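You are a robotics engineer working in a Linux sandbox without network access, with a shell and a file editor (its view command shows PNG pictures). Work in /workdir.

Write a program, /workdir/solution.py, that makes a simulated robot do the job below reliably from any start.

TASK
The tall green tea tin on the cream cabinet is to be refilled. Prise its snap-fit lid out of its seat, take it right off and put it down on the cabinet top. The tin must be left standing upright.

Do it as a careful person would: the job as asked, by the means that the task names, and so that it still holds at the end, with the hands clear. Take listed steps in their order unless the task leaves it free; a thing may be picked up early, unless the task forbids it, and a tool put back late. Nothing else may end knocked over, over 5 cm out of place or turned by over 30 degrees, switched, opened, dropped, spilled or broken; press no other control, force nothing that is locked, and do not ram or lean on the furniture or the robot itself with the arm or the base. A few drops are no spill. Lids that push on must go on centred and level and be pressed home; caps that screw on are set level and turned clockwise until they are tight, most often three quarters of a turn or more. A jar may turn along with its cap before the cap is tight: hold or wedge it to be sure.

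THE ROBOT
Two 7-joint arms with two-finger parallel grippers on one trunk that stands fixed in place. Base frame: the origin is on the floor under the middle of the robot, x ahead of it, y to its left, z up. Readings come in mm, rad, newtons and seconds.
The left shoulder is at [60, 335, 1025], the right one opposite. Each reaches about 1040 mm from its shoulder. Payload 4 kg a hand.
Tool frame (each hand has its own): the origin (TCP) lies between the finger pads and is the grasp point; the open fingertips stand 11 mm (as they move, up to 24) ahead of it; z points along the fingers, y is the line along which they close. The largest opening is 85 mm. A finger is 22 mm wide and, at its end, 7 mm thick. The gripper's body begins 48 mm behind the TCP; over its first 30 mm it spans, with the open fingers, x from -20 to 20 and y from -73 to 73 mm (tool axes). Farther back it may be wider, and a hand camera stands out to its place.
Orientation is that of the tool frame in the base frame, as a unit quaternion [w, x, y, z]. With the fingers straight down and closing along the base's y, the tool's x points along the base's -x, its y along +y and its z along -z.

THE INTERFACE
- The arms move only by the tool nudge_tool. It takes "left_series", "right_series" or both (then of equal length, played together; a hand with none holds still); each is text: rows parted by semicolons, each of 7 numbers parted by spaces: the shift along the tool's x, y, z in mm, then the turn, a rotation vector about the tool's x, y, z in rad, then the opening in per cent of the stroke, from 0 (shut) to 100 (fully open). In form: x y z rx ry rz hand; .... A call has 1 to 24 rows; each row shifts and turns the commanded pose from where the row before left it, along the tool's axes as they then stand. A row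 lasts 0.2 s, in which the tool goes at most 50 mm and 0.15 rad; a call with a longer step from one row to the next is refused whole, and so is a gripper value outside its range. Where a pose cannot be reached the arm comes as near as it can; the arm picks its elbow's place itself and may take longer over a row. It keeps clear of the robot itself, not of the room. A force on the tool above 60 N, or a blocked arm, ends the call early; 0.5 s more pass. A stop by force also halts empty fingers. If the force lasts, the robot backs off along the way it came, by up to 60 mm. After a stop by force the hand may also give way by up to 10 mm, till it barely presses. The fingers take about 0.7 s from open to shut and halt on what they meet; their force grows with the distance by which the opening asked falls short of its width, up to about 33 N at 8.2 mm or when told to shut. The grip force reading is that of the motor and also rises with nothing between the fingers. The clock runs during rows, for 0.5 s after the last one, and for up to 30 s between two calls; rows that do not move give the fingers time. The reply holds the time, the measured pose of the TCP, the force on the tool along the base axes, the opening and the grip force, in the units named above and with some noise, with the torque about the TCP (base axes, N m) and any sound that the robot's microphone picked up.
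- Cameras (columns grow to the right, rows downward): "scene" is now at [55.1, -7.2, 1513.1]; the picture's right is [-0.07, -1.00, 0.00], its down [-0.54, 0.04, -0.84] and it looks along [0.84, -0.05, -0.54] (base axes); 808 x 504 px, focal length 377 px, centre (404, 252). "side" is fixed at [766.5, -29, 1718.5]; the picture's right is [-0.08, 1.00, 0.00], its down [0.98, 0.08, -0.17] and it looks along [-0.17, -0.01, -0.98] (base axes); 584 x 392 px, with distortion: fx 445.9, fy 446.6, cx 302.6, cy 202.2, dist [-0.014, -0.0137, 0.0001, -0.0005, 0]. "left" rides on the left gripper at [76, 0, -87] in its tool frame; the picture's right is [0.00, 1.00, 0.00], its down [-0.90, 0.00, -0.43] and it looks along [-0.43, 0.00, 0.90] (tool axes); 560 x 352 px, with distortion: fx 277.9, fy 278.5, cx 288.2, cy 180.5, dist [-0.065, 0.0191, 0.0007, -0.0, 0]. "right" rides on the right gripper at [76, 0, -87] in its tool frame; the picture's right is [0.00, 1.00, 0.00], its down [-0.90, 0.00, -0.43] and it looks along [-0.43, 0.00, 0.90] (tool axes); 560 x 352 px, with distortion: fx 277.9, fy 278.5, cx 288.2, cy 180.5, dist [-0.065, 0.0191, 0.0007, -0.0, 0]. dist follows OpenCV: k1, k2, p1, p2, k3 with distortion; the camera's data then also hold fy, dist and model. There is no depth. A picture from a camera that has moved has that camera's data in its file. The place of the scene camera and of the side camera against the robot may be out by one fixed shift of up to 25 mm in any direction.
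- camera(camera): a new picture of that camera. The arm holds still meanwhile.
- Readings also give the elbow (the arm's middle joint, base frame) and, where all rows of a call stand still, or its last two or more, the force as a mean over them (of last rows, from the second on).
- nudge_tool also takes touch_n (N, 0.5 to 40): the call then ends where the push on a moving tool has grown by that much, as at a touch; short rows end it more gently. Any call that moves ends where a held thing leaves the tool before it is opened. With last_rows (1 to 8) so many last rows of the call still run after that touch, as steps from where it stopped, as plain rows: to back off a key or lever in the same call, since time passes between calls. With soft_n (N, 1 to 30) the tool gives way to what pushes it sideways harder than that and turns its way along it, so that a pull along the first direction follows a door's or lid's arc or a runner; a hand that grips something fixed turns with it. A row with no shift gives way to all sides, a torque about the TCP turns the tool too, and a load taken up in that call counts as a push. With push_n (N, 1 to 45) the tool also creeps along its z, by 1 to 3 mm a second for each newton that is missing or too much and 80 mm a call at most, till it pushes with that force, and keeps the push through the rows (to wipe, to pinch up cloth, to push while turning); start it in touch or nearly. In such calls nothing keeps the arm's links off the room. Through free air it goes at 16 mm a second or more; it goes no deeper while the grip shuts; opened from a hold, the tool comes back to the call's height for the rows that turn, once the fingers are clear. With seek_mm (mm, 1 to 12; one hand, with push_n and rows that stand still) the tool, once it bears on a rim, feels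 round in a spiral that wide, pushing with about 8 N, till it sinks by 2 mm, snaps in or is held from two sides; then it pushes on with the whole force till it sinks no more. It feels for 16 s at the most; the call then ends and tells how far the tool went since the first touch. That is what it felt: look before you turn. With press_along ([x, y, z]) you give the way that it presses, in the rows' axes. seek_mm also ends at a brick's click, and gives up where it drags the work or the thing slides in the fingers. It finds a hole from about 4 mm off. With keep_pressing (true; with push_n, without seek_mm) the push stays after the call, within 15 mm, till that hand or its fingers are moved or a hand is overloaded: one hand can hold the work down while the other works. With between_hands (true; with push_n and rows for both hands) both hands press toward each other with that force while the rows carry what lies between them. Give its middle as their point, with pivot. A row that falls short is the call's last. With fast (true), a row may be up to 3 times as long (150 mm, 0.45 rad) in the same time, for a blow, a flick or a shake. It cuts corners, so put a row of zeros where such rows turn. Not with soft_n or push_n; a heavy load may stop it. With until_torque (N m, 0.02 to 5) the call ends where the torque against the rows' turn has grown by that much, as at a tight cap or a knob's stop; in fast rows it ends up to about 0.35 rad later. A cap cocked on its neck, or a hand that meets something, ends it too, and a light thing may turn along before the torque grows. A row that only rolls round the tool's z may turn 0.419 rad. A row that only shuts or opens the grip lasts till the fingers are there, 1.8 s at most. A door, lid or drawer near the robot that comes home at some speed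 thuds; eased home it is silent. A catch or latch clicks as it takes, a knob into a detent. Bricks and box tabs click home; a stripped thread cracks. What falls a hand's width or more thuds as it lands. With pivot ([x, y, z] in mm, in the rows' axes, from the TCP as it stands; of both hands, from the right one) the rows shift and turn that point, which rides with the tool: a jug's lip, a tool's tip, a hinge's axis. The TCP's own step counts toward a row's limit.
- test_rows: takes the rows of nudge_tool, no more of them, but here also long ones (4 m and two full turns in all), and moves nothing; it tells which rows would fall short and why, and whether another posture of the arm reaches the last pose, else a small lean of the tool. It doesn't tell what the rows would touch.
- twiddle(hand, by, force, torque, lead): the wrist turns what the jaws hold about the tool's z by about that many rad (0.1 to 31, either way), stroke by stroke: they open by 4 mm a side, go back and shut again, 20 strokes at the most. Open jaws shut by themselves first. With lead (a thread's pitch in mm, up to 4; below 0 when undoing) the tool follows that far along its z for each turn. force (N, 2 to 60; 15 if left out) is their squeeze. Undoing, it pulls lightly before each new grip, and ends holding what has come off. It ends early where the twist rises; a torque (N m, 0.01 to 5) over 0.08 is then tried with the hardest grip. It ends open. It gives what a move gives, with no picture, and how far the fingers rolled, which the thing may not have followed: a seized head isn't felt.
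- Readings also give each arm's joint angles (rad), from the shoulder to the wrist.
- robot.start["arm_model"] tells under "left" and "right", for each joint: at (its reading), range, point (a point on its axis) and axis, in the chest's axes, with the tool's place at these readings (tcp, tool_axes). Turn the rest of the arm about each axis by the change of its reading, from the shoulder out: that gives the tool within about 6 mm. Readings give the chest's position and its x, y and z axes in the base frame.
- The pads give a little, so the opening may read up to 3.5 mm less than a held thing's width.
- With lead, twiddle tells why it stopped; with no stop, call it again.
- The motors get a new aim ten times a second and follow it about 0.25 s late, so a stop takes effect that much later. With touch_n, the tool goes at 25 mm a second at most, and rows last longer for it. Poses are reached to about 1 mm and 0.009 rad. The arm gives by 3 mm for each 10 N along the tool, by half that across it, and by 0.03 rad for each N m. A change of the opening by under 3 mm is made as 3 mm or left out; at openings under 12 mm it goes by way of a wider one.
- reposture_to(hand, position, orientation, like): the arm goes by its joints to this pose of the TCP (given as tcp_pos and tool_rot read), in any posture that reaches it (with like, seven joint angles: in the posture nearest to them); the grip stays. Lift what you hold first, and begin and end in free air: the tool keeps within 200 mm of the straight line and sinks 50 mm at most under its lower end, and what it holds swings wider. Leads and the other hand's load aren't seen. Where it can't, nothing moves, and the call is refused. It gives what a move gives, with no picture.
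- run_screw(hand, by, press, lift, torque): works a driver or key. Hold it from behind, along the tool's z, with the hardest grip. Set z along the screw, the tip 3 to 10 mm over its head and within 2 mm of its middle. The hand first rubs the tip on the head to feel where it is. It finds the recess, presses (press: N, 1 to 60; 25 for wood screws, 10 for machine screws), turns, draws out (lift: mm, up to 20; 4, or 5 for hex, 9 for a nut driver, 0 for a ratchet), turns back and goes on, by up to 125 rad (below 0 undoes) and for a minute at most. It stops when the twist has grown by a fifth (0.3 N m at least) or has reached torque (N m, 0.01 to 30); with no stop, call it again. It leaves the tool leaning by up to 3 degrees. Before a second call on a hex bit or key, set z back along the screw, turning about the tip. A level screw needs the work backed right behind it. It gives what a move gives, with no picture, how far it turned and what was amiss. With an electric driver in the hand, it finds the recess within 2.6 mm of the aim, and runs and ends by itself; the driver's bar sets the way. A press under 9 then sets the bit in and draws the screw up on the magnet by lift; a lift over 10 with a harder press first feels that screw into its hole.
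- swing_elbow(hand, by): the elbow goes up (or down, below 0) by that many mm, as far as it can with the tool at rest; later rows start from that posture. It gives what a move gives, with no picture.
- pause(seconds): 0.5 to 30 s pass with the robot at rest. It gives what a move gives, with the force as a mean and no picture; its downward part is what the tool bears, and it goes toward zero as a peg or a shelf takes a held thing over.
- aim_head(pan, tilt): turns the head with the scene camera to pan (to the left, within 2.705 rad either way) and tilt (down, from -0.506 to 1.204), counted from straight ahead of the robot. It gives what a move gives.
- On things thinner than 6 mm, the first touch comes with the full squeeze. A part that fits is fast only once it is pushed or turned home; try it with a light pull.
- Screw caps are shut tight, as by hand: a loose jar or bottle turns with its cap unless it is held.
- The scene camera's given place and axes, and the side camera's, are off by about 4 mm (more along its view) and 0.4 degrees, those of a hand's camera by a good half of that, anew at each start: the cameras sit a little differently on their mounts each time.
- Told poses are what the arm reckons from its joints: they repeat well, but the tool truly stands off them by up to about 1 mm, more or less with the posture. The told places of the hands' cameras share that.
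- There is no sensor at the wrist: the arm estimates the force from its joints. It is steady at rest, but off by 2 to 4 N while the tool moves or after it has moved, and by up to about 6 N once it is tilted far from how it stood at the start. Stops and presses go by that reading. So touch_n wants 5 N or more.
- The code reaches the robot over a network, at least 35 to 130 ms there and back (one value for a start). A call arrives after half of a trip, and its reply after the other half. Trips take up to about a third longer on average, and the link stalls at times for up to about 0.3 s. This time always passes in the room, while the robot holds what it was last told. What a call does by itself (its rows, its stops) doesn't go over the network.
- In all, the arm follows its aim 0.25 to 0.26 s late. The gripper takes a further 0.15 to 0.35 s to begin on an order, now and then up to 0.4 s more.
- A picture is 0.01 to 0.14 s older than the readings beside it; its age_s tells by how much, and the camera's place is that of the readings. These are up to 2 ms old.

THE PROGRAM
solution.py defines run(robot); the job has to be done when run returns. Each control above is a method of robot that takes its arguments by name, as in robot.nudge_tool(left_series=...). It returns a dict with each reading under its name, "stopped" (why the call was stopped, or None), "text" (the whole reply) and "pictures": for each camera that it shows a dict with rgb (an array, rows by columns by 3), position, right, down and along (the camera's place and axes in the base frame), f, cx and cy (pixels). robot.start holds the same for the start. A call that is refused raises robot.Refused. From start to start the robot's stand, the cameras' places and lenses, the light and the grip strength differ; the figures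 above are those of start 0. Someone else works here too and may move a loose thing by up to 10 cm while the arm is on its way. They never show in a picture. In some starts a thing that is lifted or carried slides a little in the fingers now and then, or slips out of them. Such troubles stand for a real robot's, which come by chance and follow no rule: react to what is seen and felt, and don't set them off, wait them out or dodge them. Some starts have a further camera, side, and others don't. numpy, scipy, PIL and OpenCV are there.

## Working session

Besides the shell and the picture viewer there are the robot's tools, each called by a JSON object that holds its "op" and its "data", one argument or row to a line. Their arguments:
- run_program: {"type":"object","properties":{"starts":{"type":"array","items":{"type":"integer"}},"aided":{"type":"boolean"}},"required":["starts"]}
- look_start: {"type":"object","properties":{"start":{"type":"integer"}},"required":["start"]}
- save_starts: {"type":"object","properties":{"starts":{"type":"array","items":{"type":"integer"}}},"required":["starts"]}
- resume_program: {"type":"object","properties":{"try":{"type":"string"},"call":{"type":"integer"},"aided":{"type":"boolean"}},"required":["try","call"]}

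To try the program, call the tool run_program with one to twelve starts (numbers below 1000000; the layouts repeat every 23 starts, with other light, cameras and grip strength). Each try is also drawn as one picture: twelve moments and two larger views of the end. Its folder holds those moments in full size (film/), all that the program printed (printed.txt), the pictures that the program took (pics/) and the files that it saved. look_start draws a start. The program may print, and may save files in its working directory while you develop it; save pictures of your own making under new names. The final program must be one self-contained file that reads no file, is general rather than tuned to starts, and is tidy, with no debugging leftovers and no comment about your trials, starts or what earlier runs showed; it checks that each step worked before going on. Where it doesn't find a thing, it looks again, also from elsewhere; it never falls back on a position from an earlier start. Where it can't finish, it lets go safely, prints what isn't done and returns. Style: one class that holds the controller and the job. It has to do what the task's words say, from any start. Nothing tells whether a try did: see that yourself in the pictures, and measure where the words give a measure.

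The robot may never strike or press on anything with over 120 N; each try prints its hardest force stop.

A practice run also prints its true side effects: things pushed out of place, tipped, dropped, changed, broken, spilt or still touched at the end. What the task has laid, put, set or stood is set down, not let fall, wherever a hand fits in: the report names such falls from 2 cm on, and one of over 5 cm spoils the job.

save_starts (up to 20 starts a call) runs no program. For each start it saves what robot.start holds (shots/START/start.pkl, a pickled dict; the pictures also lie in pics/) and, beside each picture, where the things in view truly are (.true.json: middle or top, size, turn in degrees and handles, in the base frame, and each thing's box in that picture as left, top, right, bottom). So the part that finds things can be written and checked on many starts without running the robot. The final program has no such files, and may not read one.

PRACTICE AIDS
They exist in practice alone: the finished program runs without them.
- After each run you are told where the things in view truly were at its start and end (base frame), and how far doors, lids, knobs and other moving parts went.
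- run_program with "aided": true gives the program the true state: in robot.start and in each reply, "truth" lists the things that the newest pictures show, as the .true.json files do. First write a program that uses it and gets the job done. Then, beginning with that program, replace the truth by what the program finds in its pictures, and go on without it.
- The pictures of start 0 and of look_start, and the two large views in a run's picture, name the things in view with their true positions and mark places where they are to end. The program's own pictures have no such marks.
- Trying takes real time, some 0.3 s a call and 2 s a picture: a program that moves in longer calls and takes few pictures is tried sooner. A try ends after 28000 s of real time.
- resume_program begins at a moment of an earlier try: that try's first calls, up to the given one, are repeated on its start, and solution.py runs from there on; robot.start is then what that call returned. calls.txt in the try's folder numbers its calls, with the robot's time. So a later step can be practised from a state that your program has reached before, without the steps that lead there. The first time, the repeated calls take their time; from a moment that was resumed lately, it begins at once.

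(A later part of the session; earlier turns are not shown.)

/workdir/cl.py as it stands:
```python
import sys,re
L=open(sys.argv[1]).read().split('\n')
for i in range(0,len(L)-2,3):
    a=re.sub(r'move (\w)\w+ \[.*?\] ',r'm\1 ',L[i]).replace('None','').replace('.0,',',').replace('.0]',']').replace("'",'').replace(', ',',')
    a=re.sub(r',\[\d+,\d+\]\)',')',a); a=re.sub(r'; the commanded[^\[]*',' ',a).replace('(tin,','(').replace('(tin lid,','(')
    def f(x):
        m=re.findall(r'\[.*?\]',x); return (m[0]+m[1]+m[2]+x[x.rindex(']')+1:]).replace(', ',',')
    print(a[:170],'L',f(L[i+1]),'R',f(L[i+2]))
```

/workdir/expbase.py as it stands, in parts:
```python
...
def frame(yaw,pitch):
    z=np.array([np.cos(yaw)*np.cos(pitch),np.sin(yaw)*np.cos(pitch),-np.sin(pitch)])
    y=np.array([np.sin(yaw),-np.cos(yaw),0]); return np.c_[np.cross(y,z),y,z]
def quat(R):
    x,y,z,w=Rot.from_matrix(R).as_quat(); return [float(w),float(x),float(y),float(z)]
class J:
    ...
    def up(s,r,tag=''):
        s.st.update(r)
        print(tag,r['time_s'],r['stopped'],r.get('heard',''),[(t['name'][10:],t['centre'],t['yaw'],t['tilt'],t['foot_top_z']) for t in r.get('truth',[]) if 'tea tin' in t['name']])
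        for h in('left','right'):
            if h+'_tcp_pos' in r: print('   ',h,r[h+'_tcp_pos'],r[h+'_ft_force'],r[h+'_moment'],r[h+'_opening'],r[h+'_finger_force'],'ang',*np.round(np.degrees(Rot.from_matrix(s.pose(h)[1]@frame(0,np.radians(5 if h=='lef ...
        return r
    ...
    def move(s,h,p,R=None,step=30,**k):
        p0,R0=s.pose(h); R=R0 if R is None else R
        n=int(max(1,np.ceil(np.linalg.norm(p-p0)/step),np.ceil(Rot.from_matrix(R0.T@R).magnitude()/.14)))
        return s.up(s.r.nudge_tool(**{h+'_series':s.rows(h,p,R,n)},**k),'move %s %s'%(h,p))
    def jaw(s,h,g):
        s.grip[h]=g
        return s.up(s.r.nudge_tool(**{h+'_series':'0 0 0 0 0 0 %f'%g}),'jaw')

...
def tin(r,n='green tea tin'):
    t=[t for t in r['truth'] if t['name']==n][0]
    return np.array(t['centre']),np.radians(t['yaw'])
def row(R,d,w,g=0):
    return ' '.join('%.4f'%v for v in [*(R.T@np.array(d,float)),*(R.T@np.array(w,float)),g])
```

View /workdir/pics/m.png

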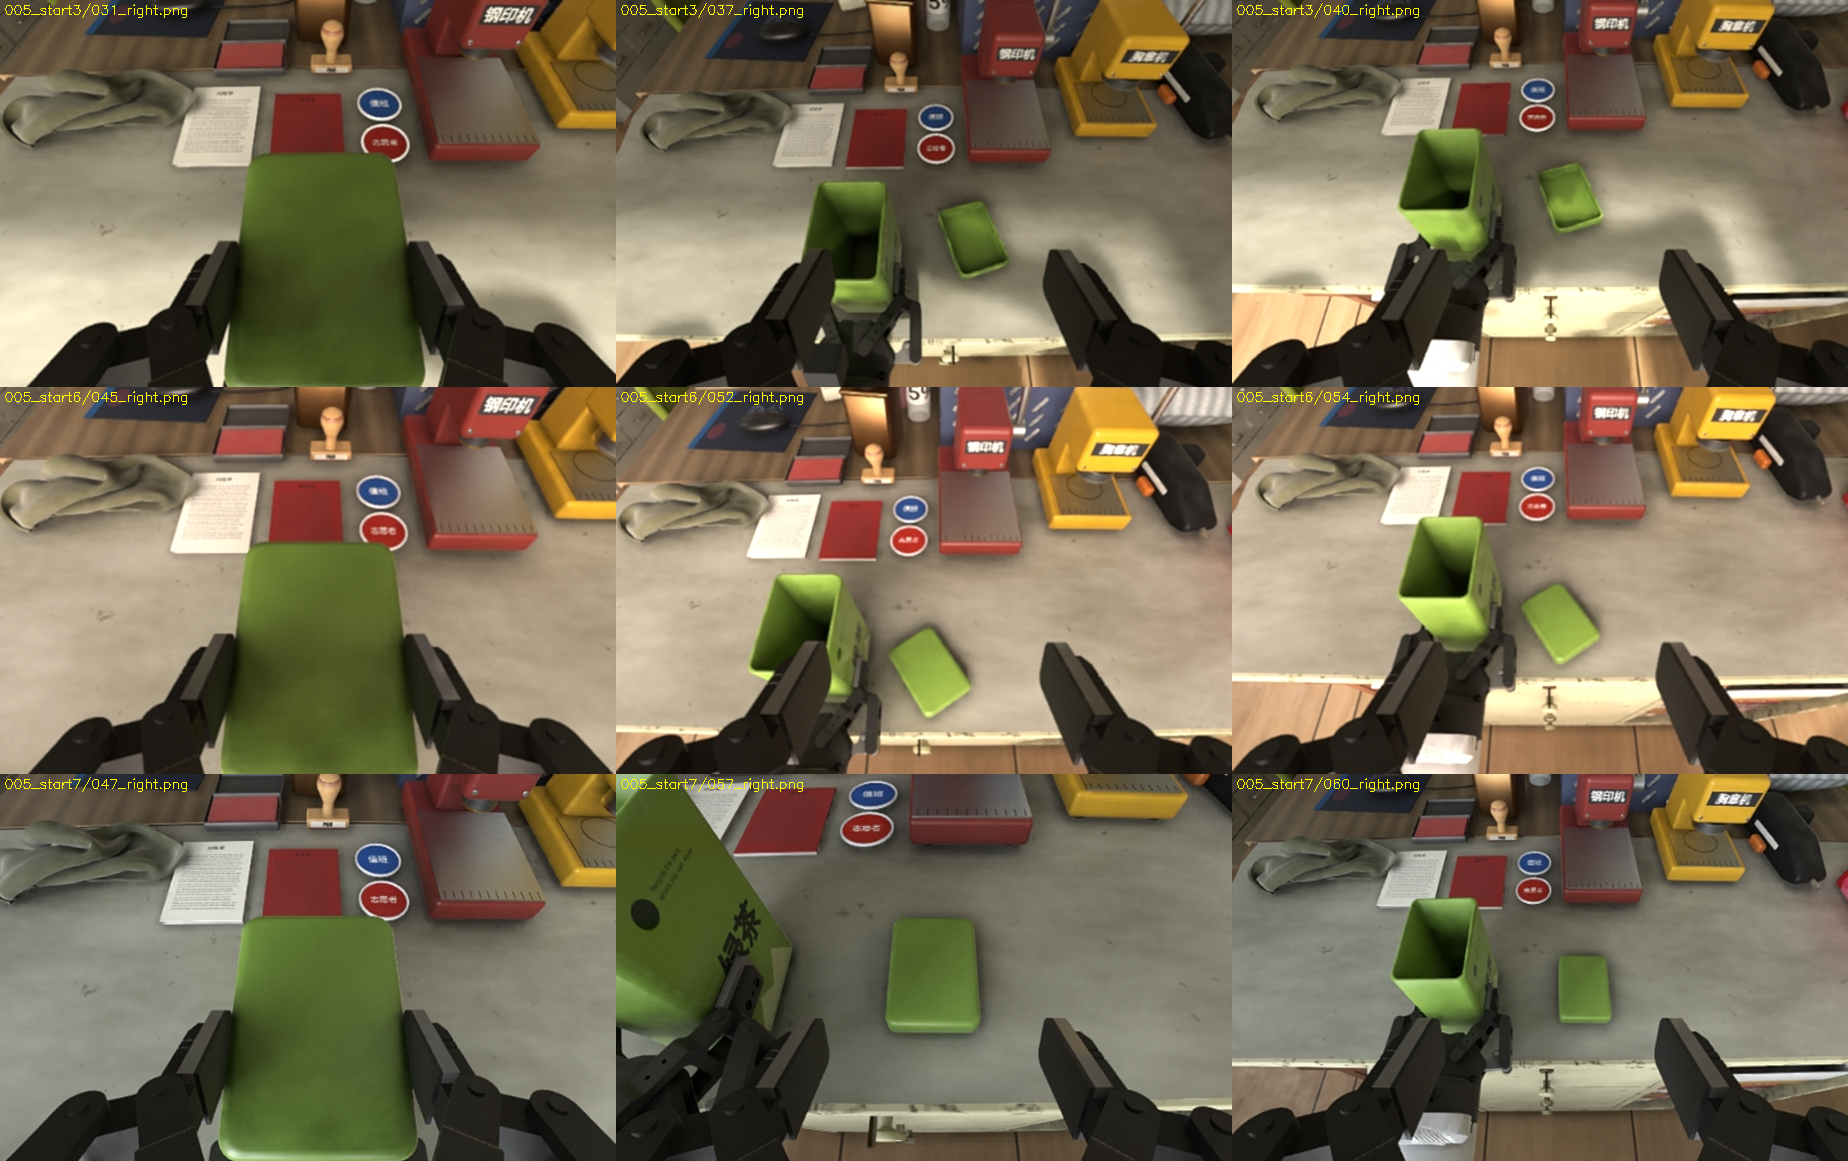

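```bash
cd /workdir; cat expbase.py > solution.py; cat >> solution.py <<'E'
def run2(robot):
    j=J(robot)
    c,yaw=tin(robot.start)
    u=np.array([np.cos(yaw),np.sin(yaw),0])
    RL,RR,pl,pr=frame(yaw,np.radians(5)),frame(yaw,np.radians(35)),np.array([c[0],c[1],815.])-26*u,np.array([c[0],c[1],929.])-10*u
    for h,p,R,like in(('left',pl-130*RL[:,2]+[0,100,100],RL,[0.1,1.4,-0.9,1.6,2.8,1.6,-2.3]),('right',pr-130*RR[:,2]+[0,-100,30],RR,[0.17,1.04,-0.99,1.53,2.01,1.16,-1.87])):
        r=j.up(robot.reposture_to(hand=h,position=list(p),orientation=quat(R),like=like))
    j.move('right',pr-130*RR[:,2],RR)
    j.move('left',pl-130*RL[:,2],RL)
    robot.camera(camera='left');robot.camera(camera='right')
    j.move('left',pl,RL,step=10); j.jaw('left',0)
    j.move('right',pr+[0,0,32],RR)
    j.move('right',pr,RR,step=8)
    j.jaw('right',0)
    r=j.up(robot.nudge_tool(right_series=row(RR,[0,0,3],[0,0,0]),left_series=row(RL,[0,0,-8],[0,0,0])),'pre')
    for i in range(14):
        r=j.up(robot.nudge_tool(right_series=row(RR,[0,0,.5],[.02,0,0])),'roll')
        if r.get('heard') or r['stopped']: break
    r=j.move('right',pr+[0,0,15],RR,step=5)
    for d in [[0,-16,0]]*10+[[0,0,-16]]*10:
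        r=j.up(robot.nudge_tool(right_series=row(RR,d,[0,0,0])),'carry')
        if r['stopped'] or r['right_opening']<60: break
    robot.camera(camera='right')
E
```

```text
(no output)
```

{"op": "run_program", "data": {
  "starts": [0,3,6],
  "aided": true
}}

```text
start 0: the program ran to its end; ended at 65 s after 37 calls; force stops 0; side effects: tea tin near is still touched; tea tin near lid is still touched; picture: runs/008_start0/film.png
truly, at the start (base frame, mm): green tea tin middle [840.0, 0.0, 832.0], turned 0.0 degrees; green tea tin lid middle [840.0, 0.0, 919.0], turned 0.0 degrees
truly, at the end (base frame, mm): green tea tin middle [843.0, 1.0, 833.0], turned 0.0 degrees; green tea tin lid middle [842.0, -160.0, 764.0], turned 0.0 degrees; cream cabinet top drawer key middle [771.0, -98.0, 684.0], turned to -0.0 degrees (shut 0.0, open 90.0); cream cabinet top drawer middle [915.0, -107.0, 590.0], slid to 0.0 (shut 0.0, open 285.0); red badge blank middle [1055.0, -85.0, 759.0], turned -90.0 degrees; red membership book middle [1085.0, 15.0, 757.0], turned -90.0 degrees; blue badge blank middle [1125.0, -85.0, 759.0], turned -90.0 degrees; pad of statements middle [1095.0, 135.0, 758.0], turned -90.0 degrees; seal embosser ram middle [1155.0, -200.0, 837.0], slid to -1.0 (shut -1.0, open 31.0); seal embosser middle [1145.0, -200.0, 838.0], turned -90.0 degrees; brown toner carton middle [955.0, -394.0, 515.0], turned -90.0 degrees; paid stamp middle [1210.0, -20.0, 794.0], turned -90.0 degrees; badge press ram middle [1150.0, -390.0, 840.0], slid to -1.0 (shut -1.0, open 31.0); seal embosser lever middle [1175.0, -254.0, 1010.0], turned to 0.0 degrees (shut 0.0, open 70.0); badge press middle [1170.0, -390.0, 839.0], turned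 -90.0 degrees; cream cabinet middle drawer middle [915.0, -107.0, 374.0], slid to 0.0 (shut 0.0, open 285.0)
truly, parts that move: cream cabinet top drawer key turns from 0 (shut) to 90 (open) degrees: -0 at the start, -0 to -0 on the way, -0 at the end; cream cabinet top drawer slides from 0 (shut) to 285 (open) mm: 0 at the start, 0 to 0 on the way, 0 at the end; seal embosser ram slides from -1 (shut) to 31 (open) mm: -1 at the start, -1 to -1 on the way, -1 at the end; seal embosser lever turns from 0 (shut) to 70 (open) degrees: 0 at the start, 0 to 0 on the way, 0 at the end; badge press ram slides from -1 (shut) to 31 (open) mm: -1 at the start, -1 to -1 on the way, -1 at the end; cream cabinet middle drawer slides from 0 (shut) to 285 (open) mm: 0 at the start, 0 to 0 on the way, 0 at the end

start 3: the program ran to its end; ended at 55 s after 26 calls; force stops 0; side effects: tea tin near is still touched; picture: runs/008_start3/film.png
truly, at the start (base frame, mm): green tea tin middle [840.0, 0.0, 832.0], turned 0.0 degrees
truly, at the end (base frame, mm): green tea tin middle [841.0, -1.0, 833.0], turned 0.0 degrees; green tea tin lid middle [842.0, -164.0, 764.0], turned 0.0 degrees; cream cabinet top drawer key middle [771.0, -98.0, 684.0], turned to -0.0 degrees (shut 0.0, open 90.0); red badge blank middle [1055.0, -85.0, 759.0], turned -90.0 degrees; cream cabinet top drawer middle [915.0, -107.0, 590.0], slid to 0.0 (shut 0.0, open 285.0); red membership book middle [1085.0, 15.0, 757.0], turned -90.0 degrees; pad of statements middle [1095.0, 135.0, 758.0], turned -90.0 degrees; blue badge blank middle [1125.0, -85.0, 759.0], turned -90.0 degrees; seal embosser ram middle [1155.0, -200.0, 837.0], slid to -1.0 (shut -1.0, open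 31.0); seal embosser middle [1145.0, -200.0, 838.0], turned -90.0 degrees; seal embosser lever middle [1175.0, -254.0, 1010.0], turned to 0.0 degrees (shut 0.0, open 70.0); paid stamp middle [1210.0, -20.0, 794.0], turned -90.0 degrees; badge press ram middle [1150.0, -390.0, 840.0], slid to -1.0 (shut -1.0, open 31.0); badge press middle [1170.0, -390.0, 839.0], turned -90.0 degrees; folded newspaper middle [950.0, 225.0, 462.0], its own corners [[808.0, 306.0, 440.0], [809.0, 136.0, 445.0], [1098.0, 145.0, 462.0], [1091.0, 315.0, 463.0]], 100% lying open; grey-green rag middle [1118.0, 321.0, 774.0], its own corners [[1059.0, 391.0, 759.0], [1173.0, 343.0, 761.0], [1129.0, 165.0, 775.0], [1132.0, 379.0, 797.0]], 30% lying open
truly, parts that move: cream cabinet top drawer key turns from 0 (shut) to 90 (open) degrees: -0 at the start, -0 to -0 on the way, -0 at the end; cream cabinet top drawer slides from 0 (shut) to 285 (open) mm: 0 at the start, 0 to 0 on the way, 0 at the end; seal embosser ram slides from -1 (shut) to 31 (open) mm: -1 at the start, -1 to -1 on the way, -1 at the end; seal embosser lever turns from 0 (shut) to 70 (open) degrees: 0 at the start, 0 to 0 on the way, 0 at the end; badge press ram slides from -1 (shut) to 31 (open) mm: -1 at the start, -1 to -1 on the way, -1 at the end

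start 6: the program ran to its end; ended at 65 s after 36 calls; force stops 0; side effects: tea tin near is still touched; picture: runs/008_start6/film.png
truly, at the start (base frame, mm): green tea tin middle [840.0, 0.0, 832.0], turned 0.0 degrees
truly, at the end (base frame, mm): green tea tin middle [842.0, 1.0, 833.0], turned 0.0 degrees; green tea tin lid middle [842.0, -162.0, 764.0], turned 1.0 degrees; cream cabinet top drawer key middle [771.0, -98.0, 684.0], turned to -0.0 degrees (shut 0.0, open 90.0); cream cabinet top drawer middle [915.0, -107.0, 590.0], slid to 0.0 (shut 0.0, open 285.0); red badge blank middle [1055.0, -85.0, 759.0], turned -90.0 degrees; red membership book middle [1085.0, 15.0, 757.0], turned -90.0 degrees; blue badge blank middle [1125.0, -85.0, 759.0], turned -90.0 degrees; pad of statements middle [1095.0, 135.0, 758.0], turned -90.0 degrees; seal embosser ram middle [1155.0, -200.0, 837.0], slid to -1.0 (shut -1.0, open 31.0); seal embosser middle [1145.0, -200.0, 838.0], turned -90.0 degrees; brown toner carton middle [955.0, -394.0, 515.0], turned -90.0 degrees; paid stamp middle [1210.0, -20.0, 794.0], turned -90.0 degrees; badge press ram middle [1150.0, -390.0, 840.0], slid to -1.0 (shut -1.0, open 31.0); seal embosser lever middle [1175.0, -254.0, 1010.0], turned to 0.0 degrees (shut 0.0, open 70.0); badge press middle [1170.0, -390.0, 839.0], turned -90.0 degrees; cream cabinet middle drawer middle [915.0, -107.0, 374.0], slid to 0.0 (shut 0.0, open 285.0)
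truly, parts that move: cream cabinet top drawer key turns from 0 (shut) to 90 (open) degrees: -0 at the start, -0 to -0 on the way, -0 at the end; cream cabinet top drawer slides from 0 (shut) to 285 (open) mm: 0 at the start, 0 to 0 on the way, 0 at the end; seal embosser ram slides from -1 (shut) to 31 (open) mm: -1 at the start, -1 to -1 on the way, -1 at the end; seal embosser lever turns from 0 (shut) to 70 (open) degrees: 0 at the start, 0 to 0 on the way, 0 at the end; badge press ram slides from -1 (shut) to 31 (open) mm: -1 at the start, -1 to -1 on the way, -1 at the end; cream cabinet middle drawer slides from 0 (shut) to 285 (open) mm: 0 at the start, 0 to 0 on the way, 0 at the end
```

```bash
cd /workdir; for s in 0 3 6; do echo == $s; python3 cl.py runs/008_start$s/log.txt | tail -n +9 | sed -E 's/ L \[.* R / R /; s/ang.*//' | cut -c1-200; done
```

```text
== 0
jaw 40.9   [([840,0,833],0,0),([840,0,919],0,0)] R [829.7,0.4,928.5][2.3,0.7,-5.5][0.38,-0.61,0.14] 70.0 31.9 
pre 41.6   [([840,-1,833],0,0),([840,-1,919],0,0)] R [830.1,-0.3,928.5][3.5,1.1,-10.8][0.47,-0.79,0.15] 70.0 32.3 
roll 42.5   [([842,0,833],0,1),([841,-1,920],0,1)] R [830.2,-0.7,929.2][3.3,0.5,-12.4][-0.07,-0.64,0.01] 70.0 32.8 
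roll 43.3   [([842,0,834],0,1),([841,-1,920],0,1)] R [830.4,-0.8,929.4][3.7,1.3,-11.5][-0.5,-0.39,-0.12] 70.0 32.8 
roll 44.1  pop [([843,1,832],0,0),([840,0,925],0,3)] R [829.7,-0.5,934.0][2.7,0.1,-2.4][0.13,-0.06,-0.02] 70.0 32.5 
mr 46.0   [([843,1,832],0,0),([841,0,921],0,0)] R [830.0,0.0,943.7][2.1,-0.4,-2.6][0.16,-0.35,0.0] 70.0 32.5 
carry 47.5   [([843,1,832],0,0),([842,-16,920],-1,0)] R [831.0,-15.8,943.4][3.0,1.6,-2.2][0.05,-0.1,-0.13] 70.0 31.9 
carry 48.4   [([843,1,832],0,0),([841,-31,920],-1,0)] R [830.8,-30.9,943.4][3.4,0.5,-4.2][0.08,-0.22,-0.25] 70.0 31.9 
carry 50.0   [([843,1,832],0,0),([841,-49,919],-1,0)] R [830.1,-48.6,942.4][1.1,1.4,-1.9][-0.16,-0.17,-0.13] 70.0 31.9 
carry 50.7   [([843,1,832],0,0),([841,-64,919],0,0)] R [830.1,-63.4,942.3][1.6,2.4,-3.5][-0.2,-0.31,-0.34] 70.0 32.1 
carry 51.5   [([843,1,832],0,0),([841,-80,919],0,0)] R [830.3,-80.0,942.4][3.5,0.1,-4.3][-0.1,-0.29,0.0] 70.0 31.5 
carry 52.4   [([843,1,832],0,0),([841,-97,920],-1,0)] R [830.6,-96.1,942.8][2.0,-0.2,-1.7][0.21,-0.01,-0.24] 70.0 31.9 
carry 53.4   [([843,1,832],0,0),([841,-113,920],-1,0)] R [830.3,-112.6,943.2][3.1,0.6,-2.8][0.09,-0.13,-0.22] 70.0 31.8 
carry 54.3   [([843,1,832],0,0),([841,-128,920],-1,0)] R [830.2,-127.9,942.7][3.0,-0.3,-3.6][-0.04,-0.1,-0.19] 70.0 31.7 
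carry 55.0   [([843,1,832],0,0),([840,-144,920],0,0)] R [829.6,-143.2,943.6][1.2,1.1,-3.1][0.0,-0.27,-0.24] 70.0 31.4 
carry 55.8   [([843,1,832],0,0),([840,-159,919],0,0)] R [829.7,-159.1,942.6][3.4,1.4,-3.4][-0.02,-0.07,-0.35] 70.0 32.3 
carry 56.6   [([843,1,832],0,0),([840,-160,902],0,3)] R [830.2,-159.9,927.5][2.9,0.9,-3.4][0.1,-0.11,-0.3] 70.0 31.9 
carry 57.5   [([843,1,832],0,0),([840,-160,885],0,3)] R [830.1,-160.0,910.3][2.0,1.4,-2.3][0.01,-0.2,-0.22] 70.0 31.8 
carry 58.3   [([843,1,833],0,0),([840,-160,869],0,3)] R [830.1,-160.1,894.8][1.3,2.3,-3.1][-0.03,-0.26,-0.46] 70.0 31.7 
carry 59.8   [([843,1,832],0,0),([841,-160,853],0,3)] R [830.5,-159.9,879.2][2.3,-0.3,-2.5][0.19,-0.14,-0.06] 70.0 32.2 
carry 61.3   [([843,1,832],0,0),([841,-160,837],0,3)] R [830.6,-159.4,862.4][4.5,0.1,-3.2][0.08,-0.11,-0.18] 70.0 32.0 
carry 62.1   [([843,1,832],0,0),([841,-160,821],0,3)] R [830.2,-159.2,846.7][2.0,0.2,-3.1][0.09,-0.14,-0.14] 70.0 31.7 
carry 62.9   [([843,1,832],0,0),([841,-160,805],0,3)] R [830.6,-159.4,830.4][1.4,1.4,-4.9][0.1,-0.43,-0.09] 70.0 32.0 
carry 63.7   [([843,1,832],0,0),([841,-160,789],0,3)] R [830.6,-159.3,814.3][2.5,-0.3,-3.2][0.15,0.0,-0.15] 70.0 31.9 
carry 64.4   [([843,1,832],0,0),([841,-160,773],0,3)] R [830.7,-159.3,798.7][3.2,1.8,-4.5][-0.03,-0.24,-0.44] 70.0 31.8 
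carry 65.2   [([843,1,833],0,0),([842,-160,764],0,0)] R [831.2,-159.5,789.2][-1.9,-0.9,6.5][-0.2,-0.06,-0.29] 70.0 32.1 
== 3
jaw 41.0   [([840,0,833],0,0),([840,0,919],0,0)] R [829.9,-0.0,929.4][2.9,3.8,0.3][-0.37,0.38,-0.55] 69.9 42.1 
pre 41.8   [([841,-1,833],0,0),([841,-1,919],0,0)] R [830.5,-0.7,929.4][4.1,3.1,-5.0][-0.4,0.19,-0.47] 69.9 42.0 
roll 42.5  pop [([842,-1,833],0,0),([840,3,929],0,1)] R [829.4,2.6,939.1][2.1,3.6,1.7][-0.28,0.32,-0.49] 69.9 42.5 
mr 43.6   [([842,-1,833],0,0),([840,-2,928],0,1)] R [830.0,-2.0,937.7][4.2,4.4,0.8][-0.35,0.5,-0.67] 69.9 42.7 
carry 45.1   [([841,-1,833],0,0),([840,-19,927],0,1)] R [830.6,-19.0,937.4][3.2,4.4,0.0][-0.29,0.37,-0.48] 69.9 42.4 
carry 46.6   [([841,-1,833],0,0),([841,-35,927],0,1)] R [831.1,-35.2,937.1][2.8,4.1,0.8][-0.27,0.34,-0.54] 69.9 42.5 
carry 47.4   [([841,-1,833],0,0),([840,-51,928],0,1)] R [830.3,-50.6,937.7][3.5,3.7,0.6][-0.29,0.43,-0.51] 69.9 42.8 
carry 48.1   [([841,-1,833],0,0),([841,-66,928],0,1)] R [830.4,-66.1,937.5][2.0,2.5,0.9][-0.17,0.31,-0.4] 69.9 42.5 
carry 48.9   [([841,-1,833],0,0),([840,-82,927],0,1)] R [830.4,-82.1,936.9][3.0,2.7,1.7][-0.12,0.4,-0.33] 69.9 42.6 
carry 49.8   [([841,-1,833],0,0),([841,-98,928],0,1)] R [830.5,-98.3,938.4][3.7,3.5,0.9][-0.36,0.55,-0.48] 69.9 42.1 
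carry 50.5   [([841,-1,833],0,0),([841,-114,928],0,1)] R [830.7,-114.3,937.8][3.1,4.2,1.7][-0.28,0.56,-0.61] 69.9 42.6 
carry 51.2   [([841,-1,833],0,0),([841,-130,928],0,1)] R [830.9,-130.2,937.6][3.1,3.4,1.2][-0.24,0.43,-0.47] 69.9 42.2 
carry 52.1   [([841,-1,833],0,0),([841,-147,928],0,1)] R [830.9,-146.7,938.2][4.9,2.6,0.6][-0.22,0.52,-0.38] 69.9 42.4 
carry 53.0   [([841,-1,833],0,0),([841,-163,927],0,1)] R [831.0,-162.4,937.5][3.4,2.5,-0.2][-0.24,0.18,-0.39] 69.9 42.4 
carry 54.6 stopped in row 1 (right hand): the held thing left the tool [([841,-1,833],0,0),([842,-164,764],0,0)] R [831.0,-162.3,921.3][2.1,3.9,0.3][-0.3,0.12,-0.39] 7.6 1.9 
== 6
jaw 42.1   [([840,0,833],0,0),([840,0,919],0,0)] R [828.6,-0.4,929.1][-1.7,1.2,-0.5][-0.45,0.13,-0.04] 70.0 30.4 
pre 42.9   [([841,-1,832],0,0),([841,-1,919],0,0)] R [829.3,-0.8,929.0][-0.1,1.3,-4.9][-0.48,0.08,-0.13] 70.0 30.6 
roll 43.6   [([841,-1,833],0,0),([841,-1,919],0,0)] R [829.6,-1.3,929.1][-0.5,0.4,-7.5][-0.88,0.26,-0.2] 70.0 30.7 
roll 44.4  pop [([841,-1,832],0,0),([842,-1,924],0,2)] R [830.0,-1.0,933.4][-1.1,-2.1,-1.3][-0.18,0.09,0.02] 70.0 30.7 
mr 45.6   [([842,-1,832],0,0),([841,0,934],0,0)] R [828.8,0.5,944.0][-1.0,-1.7,-2.4][-0.37,-0.12,-0.03] 70.0 30.1 
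carry 47.1   [([842,0,832],0,0),([841,-16,933],0,0)] R [829.8,-15.6,943.3][-1.3,-2.2,-1.5][-0.25,-0.05,0.2] 70.0 31.0 
carry 48.0   [([842,0,832],0,0),([841,-32,933],0,0)] R [829.6,-31.8,943.3][0.3,-0.8,-1.2][-0.47,0.12,-0.16] 70.0 30.9 
carry 48.8   [([842,0,832],0,0),([841,-48,933],0,0)] R [829.2,-47.7,942.6][-0.8,-1.9,-0.6][-0.35,-0.03,0.02] 70.0 30.7 
carry 50.4   [([842,0,832],0,0),([842,-64,935],0,0)] R [830.6,-63.7,944.6][-0.4,-2.6,-1.2][-0.35,0.17,-0.01] 70.0 31.1 
carry 51.3   [([842,0,832],0,0),([841,-79,934],0,0)] R [829.8,-79.5,943.9][-0.5,-1.7,-3.2][-0.31,-0.08,0.08] 70.0 30.5 
carry 52.1   [([842,0,832],0,0),([841,-95,934],0,0)] R [829.2,-94.9,943.9][-0.5,1.2,-2.6][-0.58,-0.18,-0.22] 70.0 30.9 
carry 53.0   [([842,0,832],0,0),([842,-111,934],0,0)] R [829.8,-111.1,943.8][-0.5,-0.5,-3.0][-0.5,-0.11,-0.22] 70.0 30.4 
carry 53.9   [([842,0,832],0,0),([842,-128,935],0,0)] R [830.2,-127.6,944.6][-1.1,-1.1,-1.1][-0.42,0.04,-0.03] 70.0 30.7 
carry 54.8   [([842,0,832],0,0),([842,-143,934],0,0)] R [830.0,-143.4,944.0][2.3,0.0,-0.8][-0.33,0.41,-0.12] 70.0 31.2 
carry 55.8   [([842,1,832],0,0),([842,-159,934],0,0)] R [830.0,-159.2,944.3][-0.9,0.1,-1.6][-0.57,0.02,-0.03] 70.0 30.6 
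carry 56.5   [([842,1,832],0,0),([841,-159,919],0,0)] R [830.0,-159.3,928.4][-1.4,-0.4,-1.1][-0.46,0.03,-0.19] 70.0 30.4 
carry 57.3   [([842,1,832],0,0),([842,-160,903],0,0)] R [830.3,-159.5,912.5][-2.0,-0.6,-1.6][-0.46,-0.03,-0.04] 70.0 30.6 
carry 58.1   [([842,1,832],0,0),([841,-159,886],0,0)] R [829.8,-159.3,896.1][-1.4,0.3,-2.1][-0.61,-0.16,-0.13] 70.0 30.7 
carry 58.9   [([842,1,832],0,0),([842,-160,870],0,0)] R [830.3,-159.7,880.4][-0.3,0.0,-0.8][-0.52,0.23,0.1] 70.0 30.4 
carry 59.7   [([842,1,832],0,0),([841,-160,854],0,0)] R [830.0,-159.8,864.5][-0.6,-1.9,-0.6][-0.41,0.09,-0.09] 70.0 30.4 
carry 61.2   [([842,1,832],0,0),([842,-159,837],0,0)] R [830.1,-159.4,847.4][-0.9,-1.5,-0.3][-0.27,0.11,-0.08] 70.0 31.0 
carry 62.0   [([842,1,832],0,0),([842,-159,822],0,0)] R [830.2,-159.3,831.5][-1.0,1.3,-0.8][-0.67,0.04,-0.19] 70.0 30.3 
carry 62.7   [([842,1,833],0,0),([842,-160,806],0,0)] R [830.7,-160.4,816.0][-0.1,1.4,-0.5][-0.5,0.13,-0.37] 70.0 30.5 
carry 63.5   [([842,1,832],0,0),([842,-162,764],1,0)] R [830.6,-160.3,799.8][-0.1,0.6,-1.3][-0.63,0.12,-0.23] 63.5 2.4 
carry 64.7 stopped in row 1 (right hand): the held thing left the tool [([842,1,833],0,0),([842,-162,764],1,0)] R [830.0,-159.6,797.6][-0.1,-0.4,-2.1][-0.46,-0.02,-0.11] 0.0 23.5 
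```

```bash
cd /workdir; cat > gm.py <<'E'
import cv2,numpy as np,glob
def green(rgb):
    r,g,b=np.moveaxis(cv2.GaussianBlur(rgb.astype(np.float32),(0,0),0.7),2,0)
    return (g-b>0.27*g+3)&(g-r>0.04*g+1)
fs=['runs/003_start0/pics/010_left.png']+[sorted(glob.glob(f'runs/005_start{s}/pics/*_{c}.png'))[k] for s,c,k in[(3,'left',2),(4,'left',2),(5,'left',1),(6,'left',2),(7,'right',-1),(3,'right',-1),(5,'right',1)]]+[f'shots/{s}/pics/000_scene.png' for s in (11,14,17,19)]
ims=[]
for f in fs:
    im=cv2.imread(f); m=green(im[...,::-1]).astype(np.uint8)
    im[(m-cv2.erode(m,np.ones((3,3))))>0]=(255,0,255)
    if im.shape[0]>400: im=im[60:412,150:710]
    ims.append(im)
cv2.imwrite('pics/m.png',np.vstack([np.hstack(ims[i:i+3]) for i in range(0,12,3)]))
E
python3 gm.py
```

```text
(no output)
```

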